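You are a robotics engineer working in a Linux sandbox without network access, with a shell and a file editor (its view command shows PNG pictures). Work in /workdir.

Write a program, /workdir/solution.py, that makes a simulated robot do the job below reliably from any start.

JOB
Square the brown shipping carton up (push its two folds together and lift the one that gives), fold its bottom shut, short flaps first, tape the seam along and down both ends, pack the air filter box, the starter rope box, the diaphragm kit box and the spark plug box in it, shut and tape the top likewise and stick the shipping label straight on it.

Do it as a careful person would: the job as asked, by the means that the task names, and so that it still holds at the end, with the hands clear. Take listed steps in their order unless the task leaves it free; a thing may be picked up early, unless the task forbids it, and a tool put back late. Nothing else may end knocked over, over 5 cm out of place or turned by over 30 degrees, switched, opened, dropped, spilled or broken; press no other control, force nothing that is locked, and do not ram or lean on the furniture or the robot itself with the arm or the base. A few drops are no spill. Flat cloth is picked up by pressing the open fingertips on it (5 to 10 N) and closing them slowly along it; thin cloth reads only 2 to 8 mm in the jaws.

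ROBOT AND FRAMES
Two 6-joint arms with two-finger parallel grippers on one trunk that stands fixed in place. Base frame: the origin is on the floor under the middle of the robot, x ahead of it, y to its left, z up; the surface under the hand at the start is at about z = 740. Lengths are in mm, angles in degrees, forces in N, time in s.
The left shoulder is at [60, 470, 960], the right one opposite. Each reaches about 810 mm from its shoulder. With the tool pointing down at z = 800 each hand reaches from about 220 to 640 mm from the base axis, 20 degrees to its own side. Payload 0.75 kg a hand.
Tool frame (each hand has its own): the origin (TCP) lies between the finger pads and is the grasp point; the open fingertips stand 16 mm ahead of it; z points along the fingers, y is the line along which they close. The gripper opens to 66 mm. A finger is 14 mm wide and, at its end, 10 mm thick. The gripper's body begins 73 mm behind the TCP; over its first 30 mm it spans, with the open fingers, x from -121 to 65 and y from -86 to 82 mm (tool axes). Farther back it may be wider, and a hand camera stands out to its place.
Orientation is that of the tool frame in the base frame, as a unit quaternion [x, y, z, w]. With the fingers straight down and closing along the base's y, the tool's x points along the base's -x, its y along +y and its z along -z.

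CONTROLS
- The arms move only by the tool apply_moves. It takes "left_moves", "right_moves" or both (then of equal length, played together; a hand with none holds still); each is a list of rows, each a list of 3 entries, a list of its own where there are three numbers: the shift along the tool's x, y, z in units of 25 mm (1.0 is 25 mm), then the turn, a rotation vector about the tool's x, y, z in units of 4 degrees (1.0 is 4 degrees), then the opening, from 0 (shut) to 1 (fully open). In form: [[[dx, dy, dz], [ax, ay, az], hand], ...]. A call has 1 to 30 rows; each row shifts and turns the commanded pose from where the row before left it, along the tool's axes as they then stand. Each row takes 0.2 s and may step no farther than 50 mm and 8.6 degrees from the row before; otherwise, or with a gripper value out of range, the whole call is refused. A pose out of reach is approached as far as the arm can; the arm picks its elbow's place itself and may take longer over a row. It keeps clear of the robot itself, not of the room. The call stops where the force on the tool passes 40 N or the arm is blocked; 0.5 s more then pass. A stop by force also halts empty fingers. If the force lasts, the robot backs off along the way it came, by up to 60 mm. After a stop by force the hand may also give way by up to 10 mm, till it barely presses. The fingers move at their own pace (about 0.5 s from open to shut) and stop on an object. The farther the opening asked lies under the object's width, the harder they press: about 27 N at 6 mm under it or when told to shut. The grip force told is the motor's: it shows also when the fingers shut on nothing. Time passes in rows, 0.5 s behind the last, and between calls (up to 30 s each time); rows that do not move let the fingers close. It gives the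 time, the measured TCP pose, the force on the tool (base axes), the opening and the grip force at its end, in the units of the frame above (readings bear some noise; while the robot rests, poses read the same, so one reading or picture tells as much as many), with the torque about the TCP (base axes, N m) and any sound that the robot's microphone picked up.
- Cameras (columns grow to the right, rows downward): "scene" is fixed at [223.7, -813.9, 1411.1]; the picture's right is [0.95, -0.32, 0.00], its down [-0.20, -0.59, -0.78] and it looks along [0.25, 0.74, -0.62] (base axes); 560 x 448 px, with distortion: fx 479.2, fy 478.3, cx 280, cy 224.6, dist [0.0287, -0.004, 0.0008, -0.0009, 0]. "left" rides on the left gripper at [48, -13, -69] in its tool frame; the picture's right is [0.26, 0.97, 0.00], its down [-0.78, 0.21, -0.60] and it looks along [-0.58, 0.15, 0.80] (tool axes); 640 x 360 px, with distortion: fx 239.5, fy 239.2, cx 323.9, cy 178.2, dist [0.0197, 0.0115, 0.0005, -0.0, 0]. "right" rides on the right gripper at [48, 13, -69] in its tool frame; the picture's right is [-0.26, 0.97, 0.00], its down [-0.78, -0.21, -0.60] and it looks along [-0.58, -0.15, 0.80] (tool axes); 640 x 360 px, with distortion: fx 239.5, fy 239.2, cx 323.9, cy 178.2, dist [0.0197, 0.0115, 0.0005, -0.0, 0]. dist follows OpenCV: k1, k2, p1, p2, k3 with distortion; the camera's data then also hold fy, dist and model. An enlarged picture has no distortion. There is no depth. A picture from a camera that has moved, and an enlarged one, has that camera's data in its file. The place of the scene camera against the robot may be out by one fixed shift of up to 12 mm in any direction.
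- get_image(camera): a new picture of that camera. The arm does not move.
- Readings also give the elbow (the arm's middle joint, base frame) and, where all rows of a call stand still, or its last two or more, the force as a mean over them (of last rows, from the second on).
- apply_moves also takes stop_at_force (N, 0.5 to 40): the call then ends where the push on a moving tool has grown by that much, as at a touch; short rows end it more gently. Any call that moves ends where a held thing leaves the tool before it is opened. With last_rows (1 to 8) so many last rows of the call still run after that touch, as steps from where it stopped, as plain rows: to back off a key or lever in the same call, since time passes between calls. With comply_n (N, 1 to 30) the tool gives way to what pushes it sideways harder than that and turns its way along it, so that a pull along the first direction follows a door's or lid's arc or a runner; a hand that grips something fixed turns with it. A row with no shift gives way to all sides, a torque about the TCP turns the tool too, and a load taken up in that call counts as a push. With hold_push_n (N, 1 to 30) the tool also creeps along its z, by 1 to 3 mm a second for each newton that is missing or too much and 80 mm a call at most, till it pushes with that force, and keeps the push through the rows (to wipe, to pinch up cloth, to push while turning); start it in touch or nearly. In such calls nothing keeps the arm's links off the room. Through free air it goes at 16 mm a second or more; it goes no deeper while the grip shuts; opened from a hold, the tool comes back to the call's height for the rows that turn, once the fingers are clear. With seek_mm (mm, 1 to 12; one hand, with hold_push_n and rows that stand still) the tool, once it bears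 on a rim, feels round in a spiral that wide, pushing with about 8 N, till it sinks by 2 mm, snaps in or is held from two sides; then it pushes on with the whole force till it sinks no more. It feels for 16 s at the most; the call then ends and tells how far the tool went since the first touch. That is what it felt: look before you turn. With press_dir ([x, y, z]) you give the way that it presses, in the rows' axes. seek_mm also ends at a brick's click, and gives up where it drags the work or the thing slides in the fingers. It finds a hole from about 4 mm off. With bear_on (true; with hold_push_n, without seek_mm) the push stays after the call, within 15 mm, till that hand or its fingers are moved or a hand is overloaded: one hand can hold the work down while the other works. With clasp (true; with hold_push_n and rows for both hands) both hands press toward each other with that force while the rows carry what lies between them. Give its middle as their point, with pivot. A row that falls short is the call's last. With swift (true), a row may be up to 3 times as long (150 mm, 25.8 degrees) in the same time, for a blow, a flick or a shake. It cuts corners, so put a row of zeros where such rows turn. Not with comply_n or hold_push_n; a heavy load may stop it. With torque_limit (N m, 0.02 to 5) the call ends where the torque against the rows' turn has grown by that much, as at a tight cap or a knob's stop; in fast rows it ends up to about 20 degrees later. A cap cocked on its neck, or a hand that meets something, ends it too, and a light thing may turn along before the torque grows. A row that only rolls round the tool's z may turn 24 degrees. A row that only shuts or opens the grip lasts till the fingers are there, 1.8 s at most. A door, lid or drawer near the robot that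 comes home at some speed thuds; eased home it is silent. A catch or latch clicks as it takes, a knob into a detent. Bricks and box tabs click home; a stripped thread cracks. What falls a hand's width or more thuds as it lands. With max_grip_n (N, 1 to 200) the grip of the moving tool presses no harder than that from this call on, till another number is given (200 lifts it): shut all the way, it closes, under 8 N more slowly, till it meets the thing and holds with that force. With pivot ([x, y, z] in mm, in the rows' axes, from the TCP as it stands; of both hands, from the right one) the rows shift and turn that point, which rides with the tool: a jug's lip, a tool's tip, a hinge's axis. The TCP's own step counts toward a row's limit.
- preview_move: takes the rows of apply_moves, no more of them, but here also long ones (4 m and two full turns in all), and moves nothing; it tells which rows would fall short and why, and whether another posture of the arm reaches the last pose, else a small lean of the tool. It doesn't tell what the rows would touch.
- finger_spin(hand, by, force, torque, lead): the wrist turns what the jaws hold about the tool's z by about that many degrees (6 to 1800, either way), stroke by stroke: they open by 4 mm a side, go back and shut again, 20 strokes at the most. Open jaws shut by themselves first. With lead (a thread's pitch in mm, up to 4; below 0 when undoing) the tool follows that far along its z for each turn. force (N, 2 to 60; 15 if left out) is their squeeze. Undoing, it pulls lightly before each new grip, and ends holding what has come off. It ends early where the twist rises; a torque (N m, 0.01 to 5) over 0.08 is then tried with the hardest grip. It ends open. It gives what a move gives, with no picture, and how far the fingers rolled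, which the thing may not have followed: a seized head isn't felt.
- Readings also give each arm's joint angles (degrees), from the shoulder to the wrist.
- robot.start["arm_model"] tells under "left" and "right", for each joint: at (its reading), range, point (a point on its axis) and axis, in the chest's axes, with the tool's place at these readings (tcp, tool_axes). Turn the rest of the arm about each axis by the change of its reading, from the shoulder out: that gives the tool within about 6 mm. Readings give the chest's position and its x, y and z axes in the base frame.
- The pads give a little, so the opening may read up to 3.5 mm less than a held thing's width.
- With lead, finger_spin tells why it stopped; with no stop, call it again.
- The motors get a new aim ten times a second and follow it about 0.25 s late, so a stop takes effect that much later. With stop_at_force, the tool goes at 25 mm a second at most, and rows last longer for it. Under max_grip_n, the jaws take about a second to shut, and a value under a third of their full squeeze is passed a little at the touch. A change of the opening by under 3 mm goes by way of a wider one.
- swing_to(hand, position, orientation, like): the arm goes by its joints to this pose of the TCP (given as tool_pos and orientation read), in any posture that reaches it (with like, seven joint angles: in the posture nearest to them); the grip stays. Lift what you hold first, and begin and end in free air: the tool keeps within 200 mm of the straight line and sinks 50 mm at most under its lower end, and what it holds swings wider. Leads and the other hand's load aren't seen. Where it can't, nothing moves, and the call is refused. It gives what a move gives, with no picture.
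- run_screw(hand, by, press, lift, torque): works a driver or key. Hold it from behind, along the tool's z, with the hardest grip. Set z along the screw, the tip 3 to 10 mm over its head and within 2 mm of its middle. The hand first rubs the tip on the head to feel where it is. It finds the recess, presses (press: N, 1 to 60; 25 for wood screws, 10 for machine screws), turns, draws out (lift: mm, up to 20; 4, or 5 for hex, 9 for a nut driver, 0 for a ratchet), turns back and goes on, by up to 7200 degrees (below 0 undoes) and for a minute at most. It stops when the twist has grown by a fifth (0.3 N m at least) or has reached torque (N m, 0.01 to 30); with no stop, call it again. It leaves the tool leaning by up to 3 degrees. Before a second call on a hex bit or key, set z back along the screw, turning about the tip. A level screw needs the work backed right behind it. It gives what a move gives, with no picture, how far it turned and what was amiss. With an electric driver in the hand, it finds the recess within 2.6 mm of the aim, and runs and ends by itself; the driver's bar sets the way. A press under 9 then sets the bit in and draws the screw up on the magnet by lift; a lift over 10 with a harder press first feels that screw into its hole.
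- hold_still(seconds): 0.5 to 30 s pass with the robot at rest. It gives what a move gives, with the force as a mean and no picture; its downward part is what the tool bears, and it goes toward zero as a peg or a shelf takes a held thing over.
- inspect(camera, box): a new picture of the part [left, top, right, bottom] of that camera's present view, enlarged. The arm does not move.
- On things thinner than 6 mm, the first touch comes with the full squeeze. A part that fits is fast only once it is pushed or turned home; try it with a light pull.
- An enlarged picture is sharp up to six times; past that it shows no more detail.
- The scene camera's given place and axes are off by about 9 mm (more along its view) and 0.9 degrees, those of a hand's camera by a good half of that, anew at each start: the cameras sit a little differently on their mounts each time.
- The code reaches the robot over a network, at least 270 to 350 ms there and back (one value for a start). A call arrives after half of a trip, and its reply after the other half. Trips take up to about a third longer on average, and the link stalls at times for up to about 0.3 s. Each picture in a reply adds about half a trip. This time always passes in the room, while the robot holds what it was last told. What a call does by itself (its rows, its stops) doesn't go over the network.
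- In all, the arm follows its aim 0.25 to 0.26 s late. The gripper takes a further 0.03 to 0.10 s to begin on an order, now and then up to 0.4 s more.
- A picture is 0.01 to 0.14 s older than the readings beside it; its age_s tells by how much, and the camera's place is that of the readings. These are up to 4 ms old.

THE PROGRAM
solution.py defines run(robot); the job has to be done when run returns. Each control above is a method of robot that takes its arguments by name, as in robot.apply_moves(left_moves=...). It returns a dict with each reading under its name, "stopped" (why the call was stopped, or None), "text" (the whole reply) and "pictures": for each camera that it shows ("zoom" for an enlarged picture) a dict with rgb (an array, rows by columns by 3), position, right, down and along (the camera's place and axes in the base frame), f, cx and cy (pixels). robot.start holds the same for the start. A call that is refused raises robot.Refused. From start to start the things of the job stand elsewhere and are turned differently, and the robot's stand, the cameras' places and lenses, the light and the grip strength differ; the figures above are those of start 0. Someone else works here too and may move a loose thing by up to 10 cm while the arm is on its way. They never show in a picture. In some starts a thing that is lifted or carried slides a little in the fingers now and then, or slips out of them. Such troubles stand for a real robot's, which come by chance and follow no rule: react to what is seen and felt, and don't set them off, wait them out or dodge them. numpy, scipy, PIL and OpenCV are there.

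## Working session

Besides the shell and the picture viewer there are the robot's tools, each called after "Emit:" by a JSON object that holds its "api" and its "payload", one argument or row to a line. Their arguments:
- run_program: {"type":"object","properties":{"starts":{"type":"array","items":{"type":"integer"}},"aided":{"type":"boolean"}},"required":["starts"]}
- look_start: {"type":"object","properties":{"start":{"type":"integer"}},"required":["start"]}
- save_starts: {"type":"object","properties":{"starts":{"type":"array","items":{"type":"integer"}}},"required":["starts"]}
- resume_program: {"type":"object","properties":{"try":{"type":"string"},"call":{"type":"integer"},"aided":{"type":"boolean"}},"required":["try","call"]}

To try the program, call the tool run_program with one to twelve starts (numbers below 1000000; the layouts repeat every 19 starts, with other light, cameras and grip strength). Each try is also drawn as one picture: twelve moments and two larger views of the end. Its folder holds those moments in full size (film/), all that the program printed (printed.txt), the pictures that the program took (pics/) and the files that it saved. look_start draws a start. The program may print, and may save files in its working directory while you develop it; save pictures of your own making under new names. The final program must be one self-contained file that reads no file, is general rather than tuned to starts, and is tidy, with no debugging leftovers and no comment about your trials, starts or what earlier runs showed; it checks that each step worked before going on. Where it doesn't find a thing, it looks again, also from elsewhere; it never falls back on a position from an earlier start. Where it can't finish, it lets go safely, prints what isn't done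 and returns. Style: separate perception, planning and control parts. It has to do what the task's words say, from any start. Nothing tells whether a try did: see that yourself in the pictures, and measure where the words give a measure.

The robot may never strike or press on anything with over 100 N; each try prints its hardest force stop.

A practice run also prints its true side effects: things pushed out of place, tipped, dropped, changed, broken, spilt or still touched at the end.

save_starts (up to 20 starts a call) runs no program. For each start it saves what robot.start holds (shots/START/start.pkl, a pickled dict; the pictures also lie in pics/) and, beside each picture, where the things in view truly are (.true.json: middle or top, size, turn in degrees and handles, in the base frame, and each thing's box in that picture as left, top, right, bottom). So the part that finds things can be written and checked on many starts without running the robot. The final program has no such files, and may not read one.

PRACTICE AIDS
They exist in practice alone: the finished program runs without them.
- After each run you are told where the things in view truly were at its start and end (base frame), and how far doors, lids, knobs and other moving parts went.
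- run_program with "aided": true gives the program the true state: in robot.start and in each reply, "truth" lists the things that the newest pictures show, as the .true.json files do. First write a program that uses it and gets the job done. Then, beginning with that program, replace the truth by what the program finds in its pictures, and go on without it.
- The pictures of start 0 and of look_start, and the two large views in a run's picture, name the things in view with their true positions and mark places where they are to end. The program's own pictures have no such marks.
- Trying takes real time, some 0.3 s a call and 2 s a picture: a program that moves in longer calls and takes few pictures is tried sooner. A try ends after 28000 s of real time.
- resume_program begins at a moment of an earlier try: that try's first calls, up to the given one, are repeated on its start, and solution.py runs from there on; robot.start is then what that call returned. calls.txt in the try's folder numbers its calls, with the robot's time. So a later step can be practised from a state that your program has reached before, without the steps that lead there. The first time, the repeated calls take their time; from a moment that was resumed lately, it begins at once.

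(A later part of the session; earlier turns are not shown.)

```bash
cd /workdir; cat src/d_control.py
```

```text
# ======================================================================================
# Control
# ======================================================================================

# The joints' stiffness (N m a degree), their friction (degrees), and the sag and added friction
# (degrees) that come with each metre of the arm's overhang.
STIFFNESS = vec(1.3, 4.6, 4.8, 0.65, 1.5, 0.15)
FRICTION = vec(0.17, 0.12, 0.34, 0.2, 0.22, 0.19)
SAG, LOAD_FRICTION = vec(0, 1.22, 0.85, 2.72, 1.35, 0), vec(0, 0.77, 0.24, 0, 0, 0)
SHOULDER, ELBOW, WRIST = 1, 2, 4
ARM_WEIGHT, SHOULDER_TORQUE = 10.5, 15.0
ROW_STEP, ROW_TURN, ROWS_PER_CALL = 49.0, 8.4, 30


class Stopped(Failure):
    """The robot ended a move early."""


class Arm:
    """One arm: takes true poses and turns them into rows for the robot."""

    def __init__(self, hand, start):
        self.hand, self.calibration = hand, Calibration(hand)
        self.update(start)
        self.ordered = self.read          # the pose that the robot has been told
        self.aim = self.joints.copy()     # the true joint angles that are wanted
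        self.lean = np.zeros(6)           # the share of each joint's friction that the order makes up for
        self.trim = np.zeros(6)           # what the order adds for sag that the model misses
        self.contact = TIP * UP           # the point, in tool axes, with which it pushes
        self.push = np.zeros(3)           # the force with which it pushes there
        self.weight = None                # a held thing's centre of mass in tool axes, and its weight
        self.load = ()                    # points on the held thing, in tool axes
        self.opening = min(self.width, FULL_OPENING)

    def update(self, reply):
        def value(name):
            return reply[f"{self.hand}_{name}"]

        self.read = Pose(value("tool_pos"), Rotation.from_quat(value("orientation")).as_matrix())
        self.joints = np.delete(np.array(value("joint angles"), float), 2)
        self.force = np.array(reply.get(f"{self.hand}_mean force", value("contact_force")), float)
        self.width = float(value("width"))

    def set_calibration(self, calibration):
        self.aim = self.aim + calibration.joint_zero - self.calibration.joint_zero
        self.calibration = calibration

    def pose_at(self, q):
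        return forward(self.hand, q).shifted(self.calibration.base_shift)

    @property
    def pose(self):
        """Where the tool truly is."""
        return self.calibration.tool(self.read, self.joints)

    @property
    def touch(self):
        """Where the point with which it pushes truly is."""
        return self.pose @ self.contact

    @property
    def goal(self):
        """Where the tool is wanted."""
        return self.pose_at(self.aim)

    def solve(self, pose, near=None, room=1.5):
        """True joint angles for a true pose, or None."""
        near = self.aim if near is None else near
        found = [q for q in postures(self.hand, pose.shifted(-self.calibration.base_shift))
                 if joint_room(q - self.calibration.joint_zero) >= room]
        return min(found, key=lambda q: np.abs(q - near)[3:].sum(), default=None)

    def trace(self, path, near=None, room=1.5, partly=False):
        """Joint angles along a path of poses. Where a pose is out of reach or the wrist would flip,
        it gives None, or with partly it stays at the last pose that it reaches."""
        track = [self.aim if near is None else near]
        for pose in path:
            q = self.solve(pose, track[-1], room)
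            if q is None or np.abs(q - track[-1]).max() > 70:
                return (track + track[-1:] * len(path))[1:len(path) + 1] if partly else None
            track.append(q)
        return track[1:]

    def burden(self, q):
        """For each joint, the arm's own overhang (m) and the torque that a held thing asks."""
        elbow, wrist, tool = arm_points(self.hand, q)
        overhang = sum(joint_torques(self.hand, q, point, weight * UP) * (np.arange(6) < count)
                       for point, weight, count in ((elbow, 0.8, 2), (wrist, 1.0, 3), (tool.pos, 0.7, 6)))
        middle, weight = self.weight or (np.zeros(3), 0.0)
        return overhang, joint_torques(self.hand, q, tool @ middle, weight * UP)

    def strain(self, q):
        """The torque that the shoulder bears, as a part of the most that it can lift."""
        overhang, held = self.burden(q)
        return -(ARM_WEIGHT * overhang[SHOULDER] + held[SHOULDER]) / SHOULDER_TORQUE

    def order_for(self, q, last):
        """The pose to order so that the joints, with their sag and friction, go from last to q."""
        self.lean = np.where(np.abs(q - last) > 0.1, np.sign(q - last), self.lean)
        self.aim = q
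        overhang, held = self.burden(q)
        motors = q - self.calibration.joint_zero + self.trim + SAG * overhang
        motors += self.lean * (FRICTION + LOAD_FRICTION * np.abs(overhang))
        motors += (held + joint_torques(self.hand, q, forward(self.hand, q) @ self.contact, self.push)) / STIFFNESS
        return forward(self.hand, np.clip(motors, JOINT_RANGE[:, 0] + 0.3, JOINT_RANGE[:, 1] - 0.3))

    def rows_needed(self, start, goal):
        """A strained shoulder and a nearly straight elbow can only move slowly."""
        return max((start[SHOULDER] - goal[SHOULDER]) / (1.0 if self.strain(start) > 0.9 else 6.0),
                   abs(goal[ELBOW] - start[ELBOW]) / np.interp(start[ELBOW], (40, 90), (2.5, 9.0)))

    def row_to(self, pose):
        step = self.ordered.inv() @ pose
        self.ordered = pose
        return [(step.pos / 25).tolist(), (rotvec_of(step.rot) / 4).tolist(), float(np.clip(self.opening / FULL_OPENING, 0, 1))]

    @property
    def stand(self):
        """The true joint angles."""
        q = self.solve(self.pose, self.joints, room=-30)
        return self.joints + self.calibration.joint_zero if q is None else q


class Rig:
    """Both arms, the cameras and the microphone."""

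    def __init__(self, robot):
        self.robot = robot
        self.arms = {hand: Arm(hand, robot.start) for hand in HANDS}
        self.left, self.right = self.arms["left"], self.arms["right"]
        self.reply, self.sounds = robot.start, []

    def take(self, reply):
        self.reply = reply
        for arm in self.arms.values():
            arm.update(reply)
        for sounds in re.findall(r"^heard: (.*)$", reply["text"], re.MULTILINE):
            self.sounds += re.findall(r"\w+", sounds)
        return reply

    def play(self, tracks, openings=None, pushes=None, **options):
        """Runs joint tracks together, each with its pushes; all three go by hand.

        A stop also slackens the other arm, so that is told its order again. After a stop by
        force of an arm that is stretched out, where friction reads as force, it goes on.
        """
        for hand, opening in (openings or {}).items():
            self.arms[hand].opening = opening
        count = max(len(track) for track in tracks.values())
        stations = [{self.arms[hand]: (track[min(k, len(track) - 1)], pushes[hand][k] if pushes else np.zeros(3))
                     for hand, track in tracks.items()} for k in range(count)]
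        for _ in range(4):
            stopped, reached = self.send(stations, options)
            if not stopped:
                return
            stations = stations[reached:]
            for arm in self.arms.values():
                if arm.hand not in tracks:
                    self.send([{arm: (arm.aim, arm.push)}], {})
            if "passed its limit" not in stopped or all(arm.aim[ELBOW] > 80 for arm in stations[0]):
                break
        raise Stopped(stopped)

    def send(self, stations, options):
        """Sends the rows for the stations. Gives the reason of a stop, or None, and the station it was bound for."""
        arms = list(stations[0])
        orders, bound_for = {arm: [arm.ordered] for arm in arms}, [0]
        last = {arm: arm.aim if arm.push.any() else arm.stand for arm in arms}
        for k, station in enumerate(stations):
            ends, parts = {}, 1
            for arm, (q, push) in station.items():
                slow, arm.push = arm.rows_needed(arm.aim, q), push
                ends[arm] = arm.order_for(q, last[arm])
                last[arm] = np.where(np.abs(q - last[arm]) > 0.1, q, last[arm])
                parts = max(parts, int(max(slow, *np.divide(orders[arm][-1].gap(ends[arm]), (ROW_STEP, ROW_TURN)))) + 1)
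            bound_for += [k] * parts
            for arm in arms:
                orders[arm] += [orders[arm][-1].toward(ends[arm], part / parts) for part in range(1, parts + 1)]
        for first in range(0, len(bound_for) - 1, ROWS_PER_CALL):
            moves = {f"{arm.hand}_moves": [arm.row_to(pose) for pose in orders[arm][first + 1:first + 1 + ROWS_PER_CALL]]
                     for arm in arms}
            reply = self.take(self.robot.apply_moves(**moves, **options))
            stopped = reply["stopped"] or next((f"{key}: {reply[key]}" for key in reply if "out of reach" in key), None)
            if stopped:
                row = re.search(r"row (\d+)", stopped)
                k = min(first + (int(row.group(1)) if row else ROWS_PER_CALL), len(bound_for) - 1)
                for arm in self.arms.values():
                    arm.ordered = arm.read if "measured one" in stopped else orders[arm][k] if arm in arms else arm.ordered
                for arm in arms:
                    arm.aim, arm.push = arm.stand, np.zeros(3)
                return stopped, bound_for[k]
        return None, len(stations)

    def swing(self, hand, q):
        """A short move by the joints, through free air. It tells the order outright, where rows only tell changes."""
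        arm = self.arms[hand]
        arm.ordered = arm.order_for(q, arm.stand)
        reply = self.take(self.robot.swing_to(hand=hand, position=arm.ordered.pos.tolist(), like=np.insert(q, 2, 0).tolist(),
                                              orientation=Rotation.from_matrix(arm.ordered.rot).as_quat().tolist()))
        if reply["stopped"]:
            arm.ordered, arm.aim = arm.read, arm.stand
            raise Stopped(reply["stopped"])

    def travel(self, hand, track, opening=None):
        """Runs a joint track through free air. Rows cannot steer a nearly straight wrist, so it swings across there."""
        openings = None if opening is None else {hand: opening}
        stretches = [(straight, list(part)) for straight, part in itertools.groupby(track, key=lambda q: abs(q[WRIST]) < 11)]
        for k, (straight, part) in enumerate(stretches):
            if not straight:
                self.play({hand: part}, openings)
            else:
                self.swing(hand, stretches[k + 1][1][0] if k + 1 < len(stretches) else part[-1])
        if stretches[-1][0]:
            self.play({hand: track[-1:]}, openings)

    def move(self, step=20.0, turn=6.0, openings=None, partly=False, **stations):
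        """Moves the named hands together along straight lines through their stations.

        A station is a pose, or a pose and the force with which the hand pushes there.
        """
        keys = {hand: [(self.arms[hand].goal, self.arms[hand].push)] +
                [key if isinstance(key, tuple) else (key, np.zeros(3)) for key in stations[hand]] for hand in stations}
        paths, pushes = {hand: [] for hand in keys}, {hand: [] for hand in keys}
        for k in range(1, len(next(iter(keys.values())))):
            count = max(len(line(keys[hand][k - 1][0], keys[hand][k][0], step=step, turn=turn)) for hand in keys)
            for hand in keys:
                (start, before), (end, after) = keys[hand][k - 1:k + 1]
                paths[hand] += [start.toward(end, part / count) for part in range(1, count + 1)]
                pushes[hand] += list(np.linspace(before, after, count + 1)[1:])
        tracks = {hand: self.arms[hand].trace(path, partly=partly) for hand, path in paths.items()}
        for hand, track in tracks.items():
            if track is None:
                raise Failure(f"the {hand} hand cannot reach along its way to {paths[hand][-1].pos.round()}")
        self.play(tracks, openings, pushes)

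    def grip(self, hand, opening, rows=4, **options):
        """Opens or shuts the fingers and gives their opening."""
        arm = self.arms[hand]
        self.play({hand: [arm.aim] * rows}, {hand: opening}, {hand: [arm.push] * rows}, **options)
        return arm.width

    def settle(self, *hands, within=1.5, tries=3):
        """In free air, trims the orders till the tools are where they are wanted."""
        for _ in range(tries):
            off = [self.arms[h] for h in hands if max(np.divide(self.arms[h].pose.gap(self.arms[h].goal), (1, 0.5))) > within]
            if not off:
                return
            for arm in off:
                arm.trim = arm.trim + 0.6 * np.clip(arm.aim - arm.stand, -3, 3)
            self.play({arm.hand: [arm.aim] for arm in off})

    def wait(self, seconds):
        self.take(self.robot.hold_still(seconds=seconds))

    def look(self, camera, box=None):
        """A new picture; a hand's camera comes with its calibrated pose."""
        if box is None:
            reply = self.robot.get_image(camera=camera)
        else:
            reply = self.robot.inspect(camera=camera, box=[int(v) for v in box])
        view = View(next(iter(reply["pictures"].values())))
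        if camera in self.arms:
            arm = self.arms[camera]
            view.hand, view.read, view.joints, view.tool, view.opening = camera, arm.read, arm.joints, arm.pose, arm.width
            view.pose = arm.calibration.camera(view.told, arm.read, arm.joints)
        return view
```

```bash
cd /workdir; cat src/e_plan.py
```

```text
# ======================================================================================
# Planning: free space and routes
# ======================================================================================

def tip_at(point, axes):
    """The tool pose whose fingertips' middle is at that point."""
    return Pose(point, axes).advanced(-TIP)


def leaning(way, lean, x):
    """Tool axes that point down and lean by so much toward that level way."""
    return axes_from(way * sind(lean) - UP * cosd(lean), x=x)


def gripper_points(opening):
    """Points on the gripper's outside, in tool axes, the fingertips' eight first."""
    half = opening / 2
    tips = [(x, s * (half + y), TIP) for x in (-4, 4) for y in (0, 5) for s in (1, -1)]
    fingers = [(k * x, s * (half + y * t), z) for x, t, z in ((16, 14, -12), (29, 22, -40))
               for k in (1, -1) for y in (0, 1) for s in (1, -1)]
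    rail = [(x, y, z) for x in (-23, 23) for y in (-84, -42, 0, 42, 84) for z in (-73, -98)]
    cameras = ([(68, y, z) for y in (-30, 0, 30) for z in (-66, -95)] +
               [(x, y, z) for x in (-70, -121) for y in (-22, 22) for z in (-100, -145)])
    return np.array(tips + fingers + rail + cameras, float)


def arm_balls(hand, q, opening, load=()):
    """Balls that stand for the arm, its gripper and the points (in tool axes) of what it holds."""
    elbow, wrist, tool = arm_points(hand, q)
    points = tool @ np.concatenate([gripper_points(opening), np.reshape(load, (-1, 3))])
    links = np.concatenate([np.linspace(tool @ vec(0, 0, -115), wrist, 4), np.linspace(wrist, elbow, 9)[1:],
                            np.linspace(elbow, shoulder(hand), 8)[1:]])
    return np.concatenate([points, links]), np.r_[np.zeros(len(points)), np.full(len(links), 40.0)]


def trunk_room(hand, q):
    """How far the wrist and the hand are from where the robot stops them near its own trunk."""
    _, wrist, tool = arm_points(hand, q)
    return min(np.hypot(point[0] - 10, point[2] - 805) - radius
               for point, radius in ((wrist, 172), (tool @ vec(0, 0, -100), 205)))


class Space:
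    """What the arms must keep clear of: the table, blocks (each a pose and half sizes) and each other."""

    def __init__(self, blocks, arms=()):
        self.middles = np.array([pose.pos for pose, _ in blocks]).reshape(-1, 1, 3)
        self.axes = np.array([pose.rot for pose, _ in blocks]).reshape(-1, 3, 3)
        self.halves = np.array([half for _, half in blocks]).reshape(-1, 1, 3)
        self.arms = {arm.hand: arm_balls(arm.hand, arm.aim, arm.opening, arm.load) for arm in arms}

    def off(self, points):
        """Each point's distance from the nearest block."""
        over = np.abs((points - self.middles) @ self.axes) - self.halves
        off = np.linalg.norm(np.maximum(over, 0), axis=2) + np.minimum(over.max(2), 0)
        return off.min(0, initial=500.0)

    def clearance(self, arm, q, opening=None, table=True):
        """The arm's least distance from anything."""
        points, radii = arm_balls(arm.hand, q, arm.opening if opening is None else opening, arm.load)
        least = (np.minimum(self.off(points), points[:, 2] - TABLE if table else np.inf) - radii).min()
        for hand, (others, other_radii) in self.arms.items():
            if hand != arm.hand:
                least = min(least, (cdist(points, others) - radii[:, None] - other_radii).min() - 25)
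        return min(least, trunk_room(arm.hand, q) + 20)


def lifted(arm, q, by):
    """The posture with the tool straight over its place, by so much or as far as it goes."""
    for _ in range(int(by // 30)):
        higher = arm.solve(arm.pose_at(q).shifted(30 * UP), q)
        if higher is None or np.abs(higher - q).max() > 30:
            break
        q = higher
    return q


def rest_posture(hand):
    return inverse(hand, Pose((340, 480 * SIDE[hand], 1040), POINTING_DOWN))


def route(arm, goal, space, margin=30.0, opening=None):
    """A joint track to the goal posture that keeps the margin, or the most of it that its ends allow."""
    def clearance(q):
        return space.clearance(arm, q, opening)

    def track_via(*stations):
        stations = [arm.aim, *stations, goal]
        return [q for a, b in zip(stations, stations[1:]) if np.abs(a - b).max() > 0.01 for q in joint_line(arm.hand, a, b)]

    def candidates():
        yield ()
        for first, last in ((60, 60), (0, 120), (120, 0), (120, 120), (210, 210)):
            yield lifted(arm, arm.aim, first), lifted(arm, goal, last)
        for first, last in ((60, 60), (150, 150)):
            yield lifted(arm, arm.aim, first), rest_posture(arm.hand), lifted(arm, goal, last)
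        dice = np.random.default_rng(0)
        for spread in np.linspace(8, 45, 70):
            ends = lifted(arm, arm.aim, dice.choice((0, 60, 150))), lifted(arm, goal, dice.choice((0, 60, 150)))
            middle = np.mean(ends, axis=0) + spread * (dice.normal(size=6) * (0.6, 0.6, 0.6, 1, 1, 1) - (0, 0.7, 0, 0, 0, 0))
            if joint_room(middle) > 6 and middle[2] > 60 and arm_points(arm.hand, middle)[1][0] > 170:
                yield ends[0], middle, ends[1]

    ends = [(arm.pose_at(q), clearance(q)) for q in (arm.aim, goal)]

    def shortfall(q, before):
        if q[SHOULDER] < before[SHOULDER] and arm.strain(before) > 0.975:
            return margin
        tool = arm.pose_at(q)
        return min(margin, *(room - 3 + 0.2 * np.dot(tool.gap(end), (1, 2)) for end, room in ends)) - clearance(q)

    best, least = None, 0.6 * margin
    for stations in candidates():
        track, worst = track_via(*stations) or [goal], 0.0
        for before, q in zip([arm.aim] + track, track):
            worst = max(worst, shortfall(q, before))
            if worst >= least:
                break
        if worst < least:
            best, least = track, worst
        if least <= 0:
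            break
    return best


# ======================================================================================
# Planning: where to look from
# ======================================================================================

def camera_mount(hand):
    s = SIDE[hand]
    return Pose((48, -13 * s, -70), axes_from((-0.574, 0.154 * s, 0.804), x=(0.259 * s, 0.966, 0)))


def looking_at(hand, target, distance, azimuth, dip, roll=0.0):
    """The tool pose whose camera sees the target from that far, looking that way and so far down.

    With no roll the fingers point below the line of sight; at 180 they point above it.
    """
    along = rot_z(azimuth) @ rot_y(dip) @ X
    axes = axes_from(along, x=rot_z(azimuth) @ Y) @ rot_z(roll)
    return Pose(target - distance * along, axes) @ camera_mount(hand).inv()


# Distance, azimuth against the line from the shoulder, dip and roll of the calibration pictures.
CALIBRATION_VIEWS = ((340, -60, 55, -120), (340, 0, 45, -60), (340, 60, 45, -90), (340, 10, 70, 0),
                     (340, 60, 45, 60), (400, 60, 45, 150), (340, 0, 45, 90))


def calibration_postures(arm, middle):
    """Postures of varied joint angles from which the hand's camera sees the flat carton."""
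    s, toward = SIDE[arm.hand], middle - shoulder(arm.hand)
    found = []
    for distance, azimuth, dip, roll in CALIBRATION_VIEWS:
        for nearer in range(0, 200, 20):
            target = middle - nearer * unit(toward * (1, 1, 0))
            pose = looking_at(arm.hand, target, distance, bearing(toward) - s * azimuth, dip, -s * roll)
            q = inverse(arm.hand, pose, room=6)
            if q is not None and q[4] > 12 and abs(q[3]) < 110:
                found.append(q)
                break
    return found


def viewpoint(arm, target, distance, azimuth, dip, space):
    """The free posture nearest to the wished one from which the camera sees the target, or None."""
    found = []
    for turn, tilt, roll in itertools.product((0, -15, 15, -30, 30), (0, 12, -12), range(-90, 91, 30)):
        q = arm.solve(looking_at(arm.hand, target, distance, azimuth + turn, min(dip + tilt, 89), roll), UPRIGHT_WRIST, room=5)
        if q is not None and abs(q[3]) < 125:
            found.append((abs(turn) + abs(tilt) + 0.15 * abs(roll) + 0.05 * np.abs(q - arm.aim).sum() + max(0, 20 - q[4]), q))
    return next((q for _, q in sorted(found, key=lambda pair: pair[0]) if space.clearance(arm, q) > 30), None)


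# ======================================================================================
# Planning: raising the flat carton. Poses are in its axes.
# ======================================================================================

BRACE_OPENING, OVERBEND, FOLD_LANE = 45.0, 131, -15.0
LOWER_TIP, UPPER_TIP = vec(0, BRACE_OPENING / 2, TIP), vec(0, -BRACE_OPENING / 2 - 6, TIP)
FLAT_BLOCK = Pose((FLAT_MIDDLE, 0, FLAT_TOP / 2)), vec(FLAT_RIGHT - FLAT_MIDDLE, FLAT_HALF_WIDTH, FLAT_TOP / 2)


def flat_level(x):
    return np.interp(x, (FLAT_LEFT, 40), (2 * CARD, FLAT_TOP))


def sliding(hand):
    """The open hand presses on its end of the flat carton."""
    x = -65 if hand == "left" else 205
    return tip_at(vec(x, 0, flat_level(x) + 1), leaning(SIDE[hand] * X, 25, -SIDE[hand] * X))


def on_end_wall(side, corner, radius, off):
    """A point so far up the left (-1) or right (1) wall, and so far outside it."""
    return vec(side * (HALF_LENGTH + off * sind(corner)) + radius * cosd(corner), FOLD_LANE,
               CARD + radius * sind(corner) - side * off * cosd(corner))


def bracing(corner, back=0.0):
    """The open left hand stops the left fold with its lower finger, and later the left wall with the upper."""
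    axes = leaning(X, np.interp(corner, (0, 16, 55, 135), (22, 26, 55, 64)), -Y)
    if corner <= 55:
        return Pose((-112 - back, FOLD_LANE, np.interp(corner, (16, 55), (3, 8))), axes) @ Pose(-LOWER_TIP)
    return Pose(on_end_wall(-1, corner, np.interp(corner, (55, 135), (58, 70)), CARD + back), axes) @ Pose(-UPPER_TIP)


def raising(corner, back=0.0, lean=26.0):
    """The shut right hand pushes on the right fold and lifts it."""
    point = on_end_wall(1, corner, np.interp(corner, (20, 50), (152, 138)), np.interp(corner, (0, 20, 50, 90, 120), (2, 4, 7, 5.5, 4.5)))
    return tip_at(point + back * X, leaning(-X, np.interp(corner, (16, 70), (lean, 70)), X))


def raising_room(arms, flat, space):
    """The least room that the carton and the arms have when it is raised there; below 0 if it cannot be."""
    cartons = [Carton.lying(flat, corner) for corner in (0, 10, 20, 30, 45, 90)]
    room = space.off(np.concatenate([carton.rim() for carton in cartons])).min()
    corners_passed = (0, 16, 32, 48, 64, 80, 96, 112, OVERBEND)
    for hand, pose, opening in (("right", raising, 0), ("left", bracing, BRACE_OPENING)):
        if room < 0:
            break
        path = [flat @ pose(0, 15)] + [flat @ pose(corner) for corner in corners_passed]
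        track = arms[hand].trace(line(path[0], *path, step=60, turn=12), arms[hand].solve(path[0], UPRIGHT_WRIST, -90), room=6)
        if track is None or min(q[ELBOW] for q in track) < 45:
            return -1.0
        room = min(room, 2 * track_room(track), *(space.clearance(arms[hand], q, opening, table=False) for q in track))
    return room


def plan_raising(arms, flat, space):
    """The place nearest to the flat carton's own where there is room to raise it, or the one with the most."""
    shifts = itertools.product(range(-75, 61, 15), range(-45, 106, 15), (0, -7, 7, -14, 14))
    best, most = None, 5.0
    for dx, dy, turn in sorted(shifts, key=lambda shift: np.linalg.norm(np.multiply(shift, (1, 1, 4))))[:350]:
        place = on_table(flat.pos[0] + dx, flat.pos[1] + dy, flat.yaw + turn)
        if place.pos[0] >= min(flat.pos[0], 370):
            room = raising_room(arms, place, space)
            if room > (12 if dx == dy == turn == 0 else 20):
                return place
            if room > most:
                best, most = place, room
    return best


# ======================================================================================
# Planning: carrying the carton between both hands
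# ======================================================================================

CLASP_OPENING = 40.0


def carry_path(carton, goal):
    """Poses that lift the carton just clear of the table, take it over to the goal and set it down."""
    shape = carton.moved(Pose()).points()
    way = [carton.pose] + line(carton.pose, goal, step=20)
    rise = max(TABLE + 14 - (pose @ shape)[:, 2].min() + pose.pos[2] for pose in way)
    start, end = (Pose((*pose.pos[:2], rise), pose.rot) for pose in (carton.pose, goal))
    return line(carton.pose, start, end, goal.shifted(8 * UP), step=20) + line(goal.shifted(8 * UP), goal, step=4)


def clasp_pose(hand, carton, middle, around, pitch):
    """The tool pose, in the carton's axes, with both fingertips on the end wall about that (y, z).

    The wrist stands out from the carton's long axis toward "around" (0 is along y, 90 along z).
    """
    inward, out = SIDE[hand] * X, vec(0, cosd(around), sind(around))
    point = vec(-middle[0] * cosd(carton.corner), *middle) - inward * (HALF_OUTSIDE[0] + 4 * sind(pitch))
    return tip_at(point, axes_from(inward * cosd(pitch) - out * sind(pitch), x=-out))


def track_room(track):
    """How far a joint track keeps from the ends of the ranges and from a straight wrist."""
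    bend = np.array([q[4] for q in track])
    return min(2 * min(map(joint_room, track)), (bend * np.sign(bend[0])).min())


def plan_clasp(arm, carton, path, space):
    """The hold, in the carton's axes, with which the arm best follows the carton's path.

    Gives it with the posture to begin in, or None.
    """
    up = unit((carton.pose.rot[2] + path[-1].rot[2])[1:])
    middle = np.clip(45 * up, (-34, -12), (34, 12))
    panels, back = Space(list(carton.moved(Pose()).panels().values())), -30 * SIDE[arm.hand] * X
    best, most = None, 3.0
    for turn, pitch in itertools.product(range(-180, 180, 15), (30, 45, 15, 0)):
        hold = clasp_pose(arm.hand, carton, middle, bearing(up) + turn, pitch)
        if panels.off(hold @ gripper_points(CLASP_OPENING)[8:]).min() < 6:
            continue
        poses = [carton.pose @ hold.shifted(back)] + [pose @ hold for pose in [carton.pose] + path[::2]] + [path[-1] @ hold.shifted(back)]
        for start in postures(arm.hand, poses[0]):
            track = arm.trace(poses, start)
            room = min(track_room(track), 28 - 0.02 * np.abs(track[0] - arm.aim).sum()) if track else 0
            if room > most:
                room = min(room, *(space.clearance(arm, q, CLASP_OPENING) for q in track))
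            if room > most:
                best, most = (hold, track[0]), room
    return best


# ======================================================================================
# Planning: flaps and tape. Poses are in the standing carton's axes: x right, y away, z up.
# ======================================================================================

LID, END = HALF_OUTSIDE[2], HALF_OUTSIDE[0]
HOLDING = leaning(X, 16, -Y)
STRADDLE = 36.0


def on_flap(out, angle, radius, off=CARD / 2, along=0.0):
    """A point so far from the hinge of the flap on that side, and so far outside the middle of its card."""
    wall, hinge, sideways = (HALF_LENGTH, SHORT_HINGE, Y) if out[0] else (HALF_WIDTH, LONG_HINGE, X)
    return (out * (wall + CARD / 2 - radius * sind(angle) + off * cosd(angle)) +
            UP * (hinge + radius * cosd(angle) + off * sind(angle)) + along * sideways)


def folding_left(angle):
    """The open left hand pushes the left short flap with one finger; the other passes over it."""
    point = on_flap(-X, angle, np.interp(angle, (0, 60, 90), (60, 62, 66)), along=34)
    return tip_at(point + 34 * HOLDING[:, 1] * np.sign(HOLDING[0, 1]), HOLDING)


def holding_short(depth):
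    """The open left hand has a finger on each short flap."""
    return tip_at(vec(7, 34, SHORT_HINGE - depth), HOLDING)


def folding_right(angle):
    point = on_flap(X, angle, np.interp(angle, (0, 45, 100), (62, 56, 42)), 4, along=-5)
    return tip_at(point, leaning(rot_z(np.interp(angle, (0, 60), (-35, 0))) @ -X, 46, -X))


def folding_near(angle):
    """The open right hand pushes the near long flap with its upper finger; the lower ends on the wall."""
    axes = leaning(Y, 40, X)
    point = on_flap(-Y, angle, np.interp(angle, (0, 30, 60, 90), (66, 60, 50, 48)), np.interp(angle, (0, 50), (5.5, 2)), along=15)
    return tip_at(point - 33 * axes[:, 1] * np.sign(axes[2, 1]), axes)


def folding_far(angle):
    """The left hand pushes the far long flap with one finger; the other ends on the near flap."""
    point = on_flap(Y, angle, np.interp(angle, (0, 45, 90), (64, 62, 74.75 - STRADDLE / 2)), np.interp(angle, (0, 90), (2, 4)), along=-25)
    return tip_at(point - Y * (STRADDLE / 2 + np.interp(angle, (0, 90), (0, 2))), leaning(X, 46, X))


def holding_aside():
    """The shut left hand presses on the far flap, clear of the tape gun's way."""
    way = rot_z(-40) @ X
    return tip_at(vec(-58, 54, LID + 3), leaning(way, 60, way))


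def spreading(hand, angle):
    """The shut hand pushes a long flap outward: the left one the far flap, the right one the near."""
    s = SIDE[hand]
    return tip_at(on_flap(s * Y, angle, 58, -np.interp(angle, (-60, 0), (5, 7))), leaning(s * X, 45, -s * X))


GUN_GRIP = Pose((-62, HANDLE[1], -10), rot_y(12) @ POINTING_DOWN)
TAPE_LEG, FIRST_TILT = 48.0, -25.0
ROLLER_SIDE, ROLLER_LID = END + ROLLER_RADIUS, LID + ROLLER_RADIUS
SEALING_SPOT = (420, -28, -62)
TAPING_START, TAPING_END = vec(30, 20, 110, -165, 55, 20), vec(70, 60, 60, -100, 90, -100)


def gun_at(x, z, tilt, skew=0.0):
    """The gun with its roller's axis at (x, 0, z), travelling to the left; at tilt 0 it points straight down."""
    return Pose((x, 0, z), rot_z(skew) @ axes_from(-Y, x=X * sind(tilt) - UP * cosd(tilt))) @ Pose(-ROLLER)


def plan_taping(arm, at, hold):
    """The least skew with which the arm gets the gun up the right wall, and the most tilt with
    which it gets it down the left one; or None. The hold is the gun's pose in the tool's axes."""
    def reaches(places, tilt, skew, like):
        track = [arm.solve(at @ gun_at(x, z, tilt, skew) @ hold.inv(), like, room=3) for x, z in places]
        return all(q is not None and np.abs(q - like).max() < 90 and trunk_room(arm.hand, q) > 5 for q in track)

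    low = LID - TAPE_LEG
    up = ((ROLLER_SIDE + 30, low + 25), (ROLLER_SIDE + 18, low), (ROLLER_SIDE - 5, low), (ROLLER_SIDE - 5, ROLLER_LID + 8))
    down = ((-ROLLER_SIDE - 5, low + 8), (-ROLLER_SIDE + 4, low + 8), (-ROLLER_SIDE - 5, LID))
    skew = next((skew for skew in range(0, -13, -1) if reaches(up, FIRST_TILT, skew, TAPING_START)), None)
    tilt = next((tilt for tilt in range(52, 43, -2) if reaches(down, tilt, 0, TAPING_END)), None)
    return None if None in (skew, tilt) else (skew, tilt)


def can_seal(arms, at):
    """Whether both arms reach for shutting and taping the carton that stands so."""
    holds = [arms["left"].solve(at @ pose, UPRIGHT_WRIST) for pose in (holding_short(18), folding_far(90), holding_aside())]
    return all(q is not None and q[ELBOW] > 29 for q in holds) and plan_taping(arms["right"], at, GUN_GRIP.inv()) is not None


def plan_sealing(arms, roll, flaps, space):
    """The place and turn at which to shut and tape the carton: with room round it, and well within both arms' reach."""
    best, most = None, 0.0
    for x, y, yaw in sorted(itertools.product(range(396, 437, 8), range(-44, -11, 8), (-60, -62, -64)),
                            key=lambda spot: np.abs(np.subtract(spot, SEALING_SPOT) * (1, 1, 3)).sum()):
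        carton = Carton.resting(x, y, yaw, roll, flaps)
        room = min(space.off(carton.rim()).min(), 28)
        if room > most:
            strays = [Pose(carton.pose.pos + size * np.r_[way[:2], 0], rot_z(yaw + 0.45 * size * way[2]))
                      for size in (3, 6, 9) for way in corners(np.ones(3))]
            room *= np.mean([can_seal(arms, at) for at in strays])
        if room > most:
            best, most = (x, y, yaw), room
    return best


def gun_exit(q):
    """Postures that bring the gun back from the left wall.

    There the shoulder is too weak to lift it, so the elbow lifts it and the wrist folds it in first.
    """
    raised = vec(q[0], q[1], 30, q[3], q[4], q[5])
    level = vec(q[0], q[1], 30, q[3], q[4] + 15, -140)
    folded = vec(q[0] - 5, q[1], 36, -113, 122, -140)
    return [raised, level, folded, folded + vec(-10, -25, 20, 0, 0, 0), vec(35, 15, 95, -110, 70, -110)]


def gun_points():
    """Points on the tape gun's outside."""
    turns = np.linspace(0, 360, 10, endpoint=False)
    rings = [middle + (radius * cosd(a), radius * sind(a), z) for middle, radius in ((ROLL, ROLL_RADIUS), (ROLLER, ROLLER_RADIUS))
             for a in turns for z in (-29, 29)]
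    return np.concatenate([rings, HANDLE + corners(HANDLE_HALF)])


# ======================================================================================
# Planning: the boxes
# ======================================================================================

GRIP_DEPTH, FLOOR = 15.0, CARD / 2 - SHORT_HINGE

# Where each box goes, in the order of packing: its end of the carton and the box it lies on.
PILES = {"air filter box": (1, None), "starter rope box": (-1, None),
         "diaphragm kit box": (-1, "starter rope box"), "spark plug box": (1, "air filter box")}


def box_grip(name, turned=0, lean=0.0, tilt=0.0, shift=0.0):
    """A grip across the box, in its axes. It leans along the box, tilts across it, and is shifted toward the hand's back."""
    axes = rot_z(turned) @ rot_y(lean) @ rot_x(tilt) @ POINTING_DOWN
    return tip_at(rot_z(turned) @ vec(shift, 0, BOXES[name][2] - GRIP_DEPTH), axes)


def packing_pose(name):
    """The tool's pose, in the standing carton's axes, when it lets go of the box."""
    end, below = PILES[name]
    level = FLOOR + 2 * BOXES[name][2] + (2 * BOXES[below][2] + 2 if below else 0)
    return tip_at(vec(36 * end, 0, max(level - GRIP_DEPTH + 1, LONG_HINGE - 76)), axes_from(-UP, x=end * X))


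# ======================================================================================
# Planning: the label
# ======================================================================================

LABEL_PITCH, LABEL_BAR, LABEL_LANE = 30.0, -33.0, -26.0
HELD_LABEL = np.array([(x, y, z) for x in (-38, 38) for y in (-25, 25) for z in (0, 100)], float)


def pinching(roll):
    """The fingers pinch the label's free end, with the camera to one side or the other (1 or -1); in the label's axes."""
    along = Y * cosd(LABEL_PITCH) - UP * sind(LABEL_PITCH)
    return tip_at(LABEL_BAR * Y - 9 * along, axes_from(along, x=roll * X))


def laying(roll, x, height):
    """The hand holds the label along the lid, so high over it; in the standing carton's axes."""
    return Pose((x, LABEL_LANE, LID + height), axes_from(-X * cosd(LABEL_PITCH) - UP * sind(LABEL_PITCH), x=roll * Y))


def dabbing(x, height=0.0, lane=LABEL_LANE):
    return tip_at(vec(x, lane, LID + 2 + height), leaning(X, 25, X))
```

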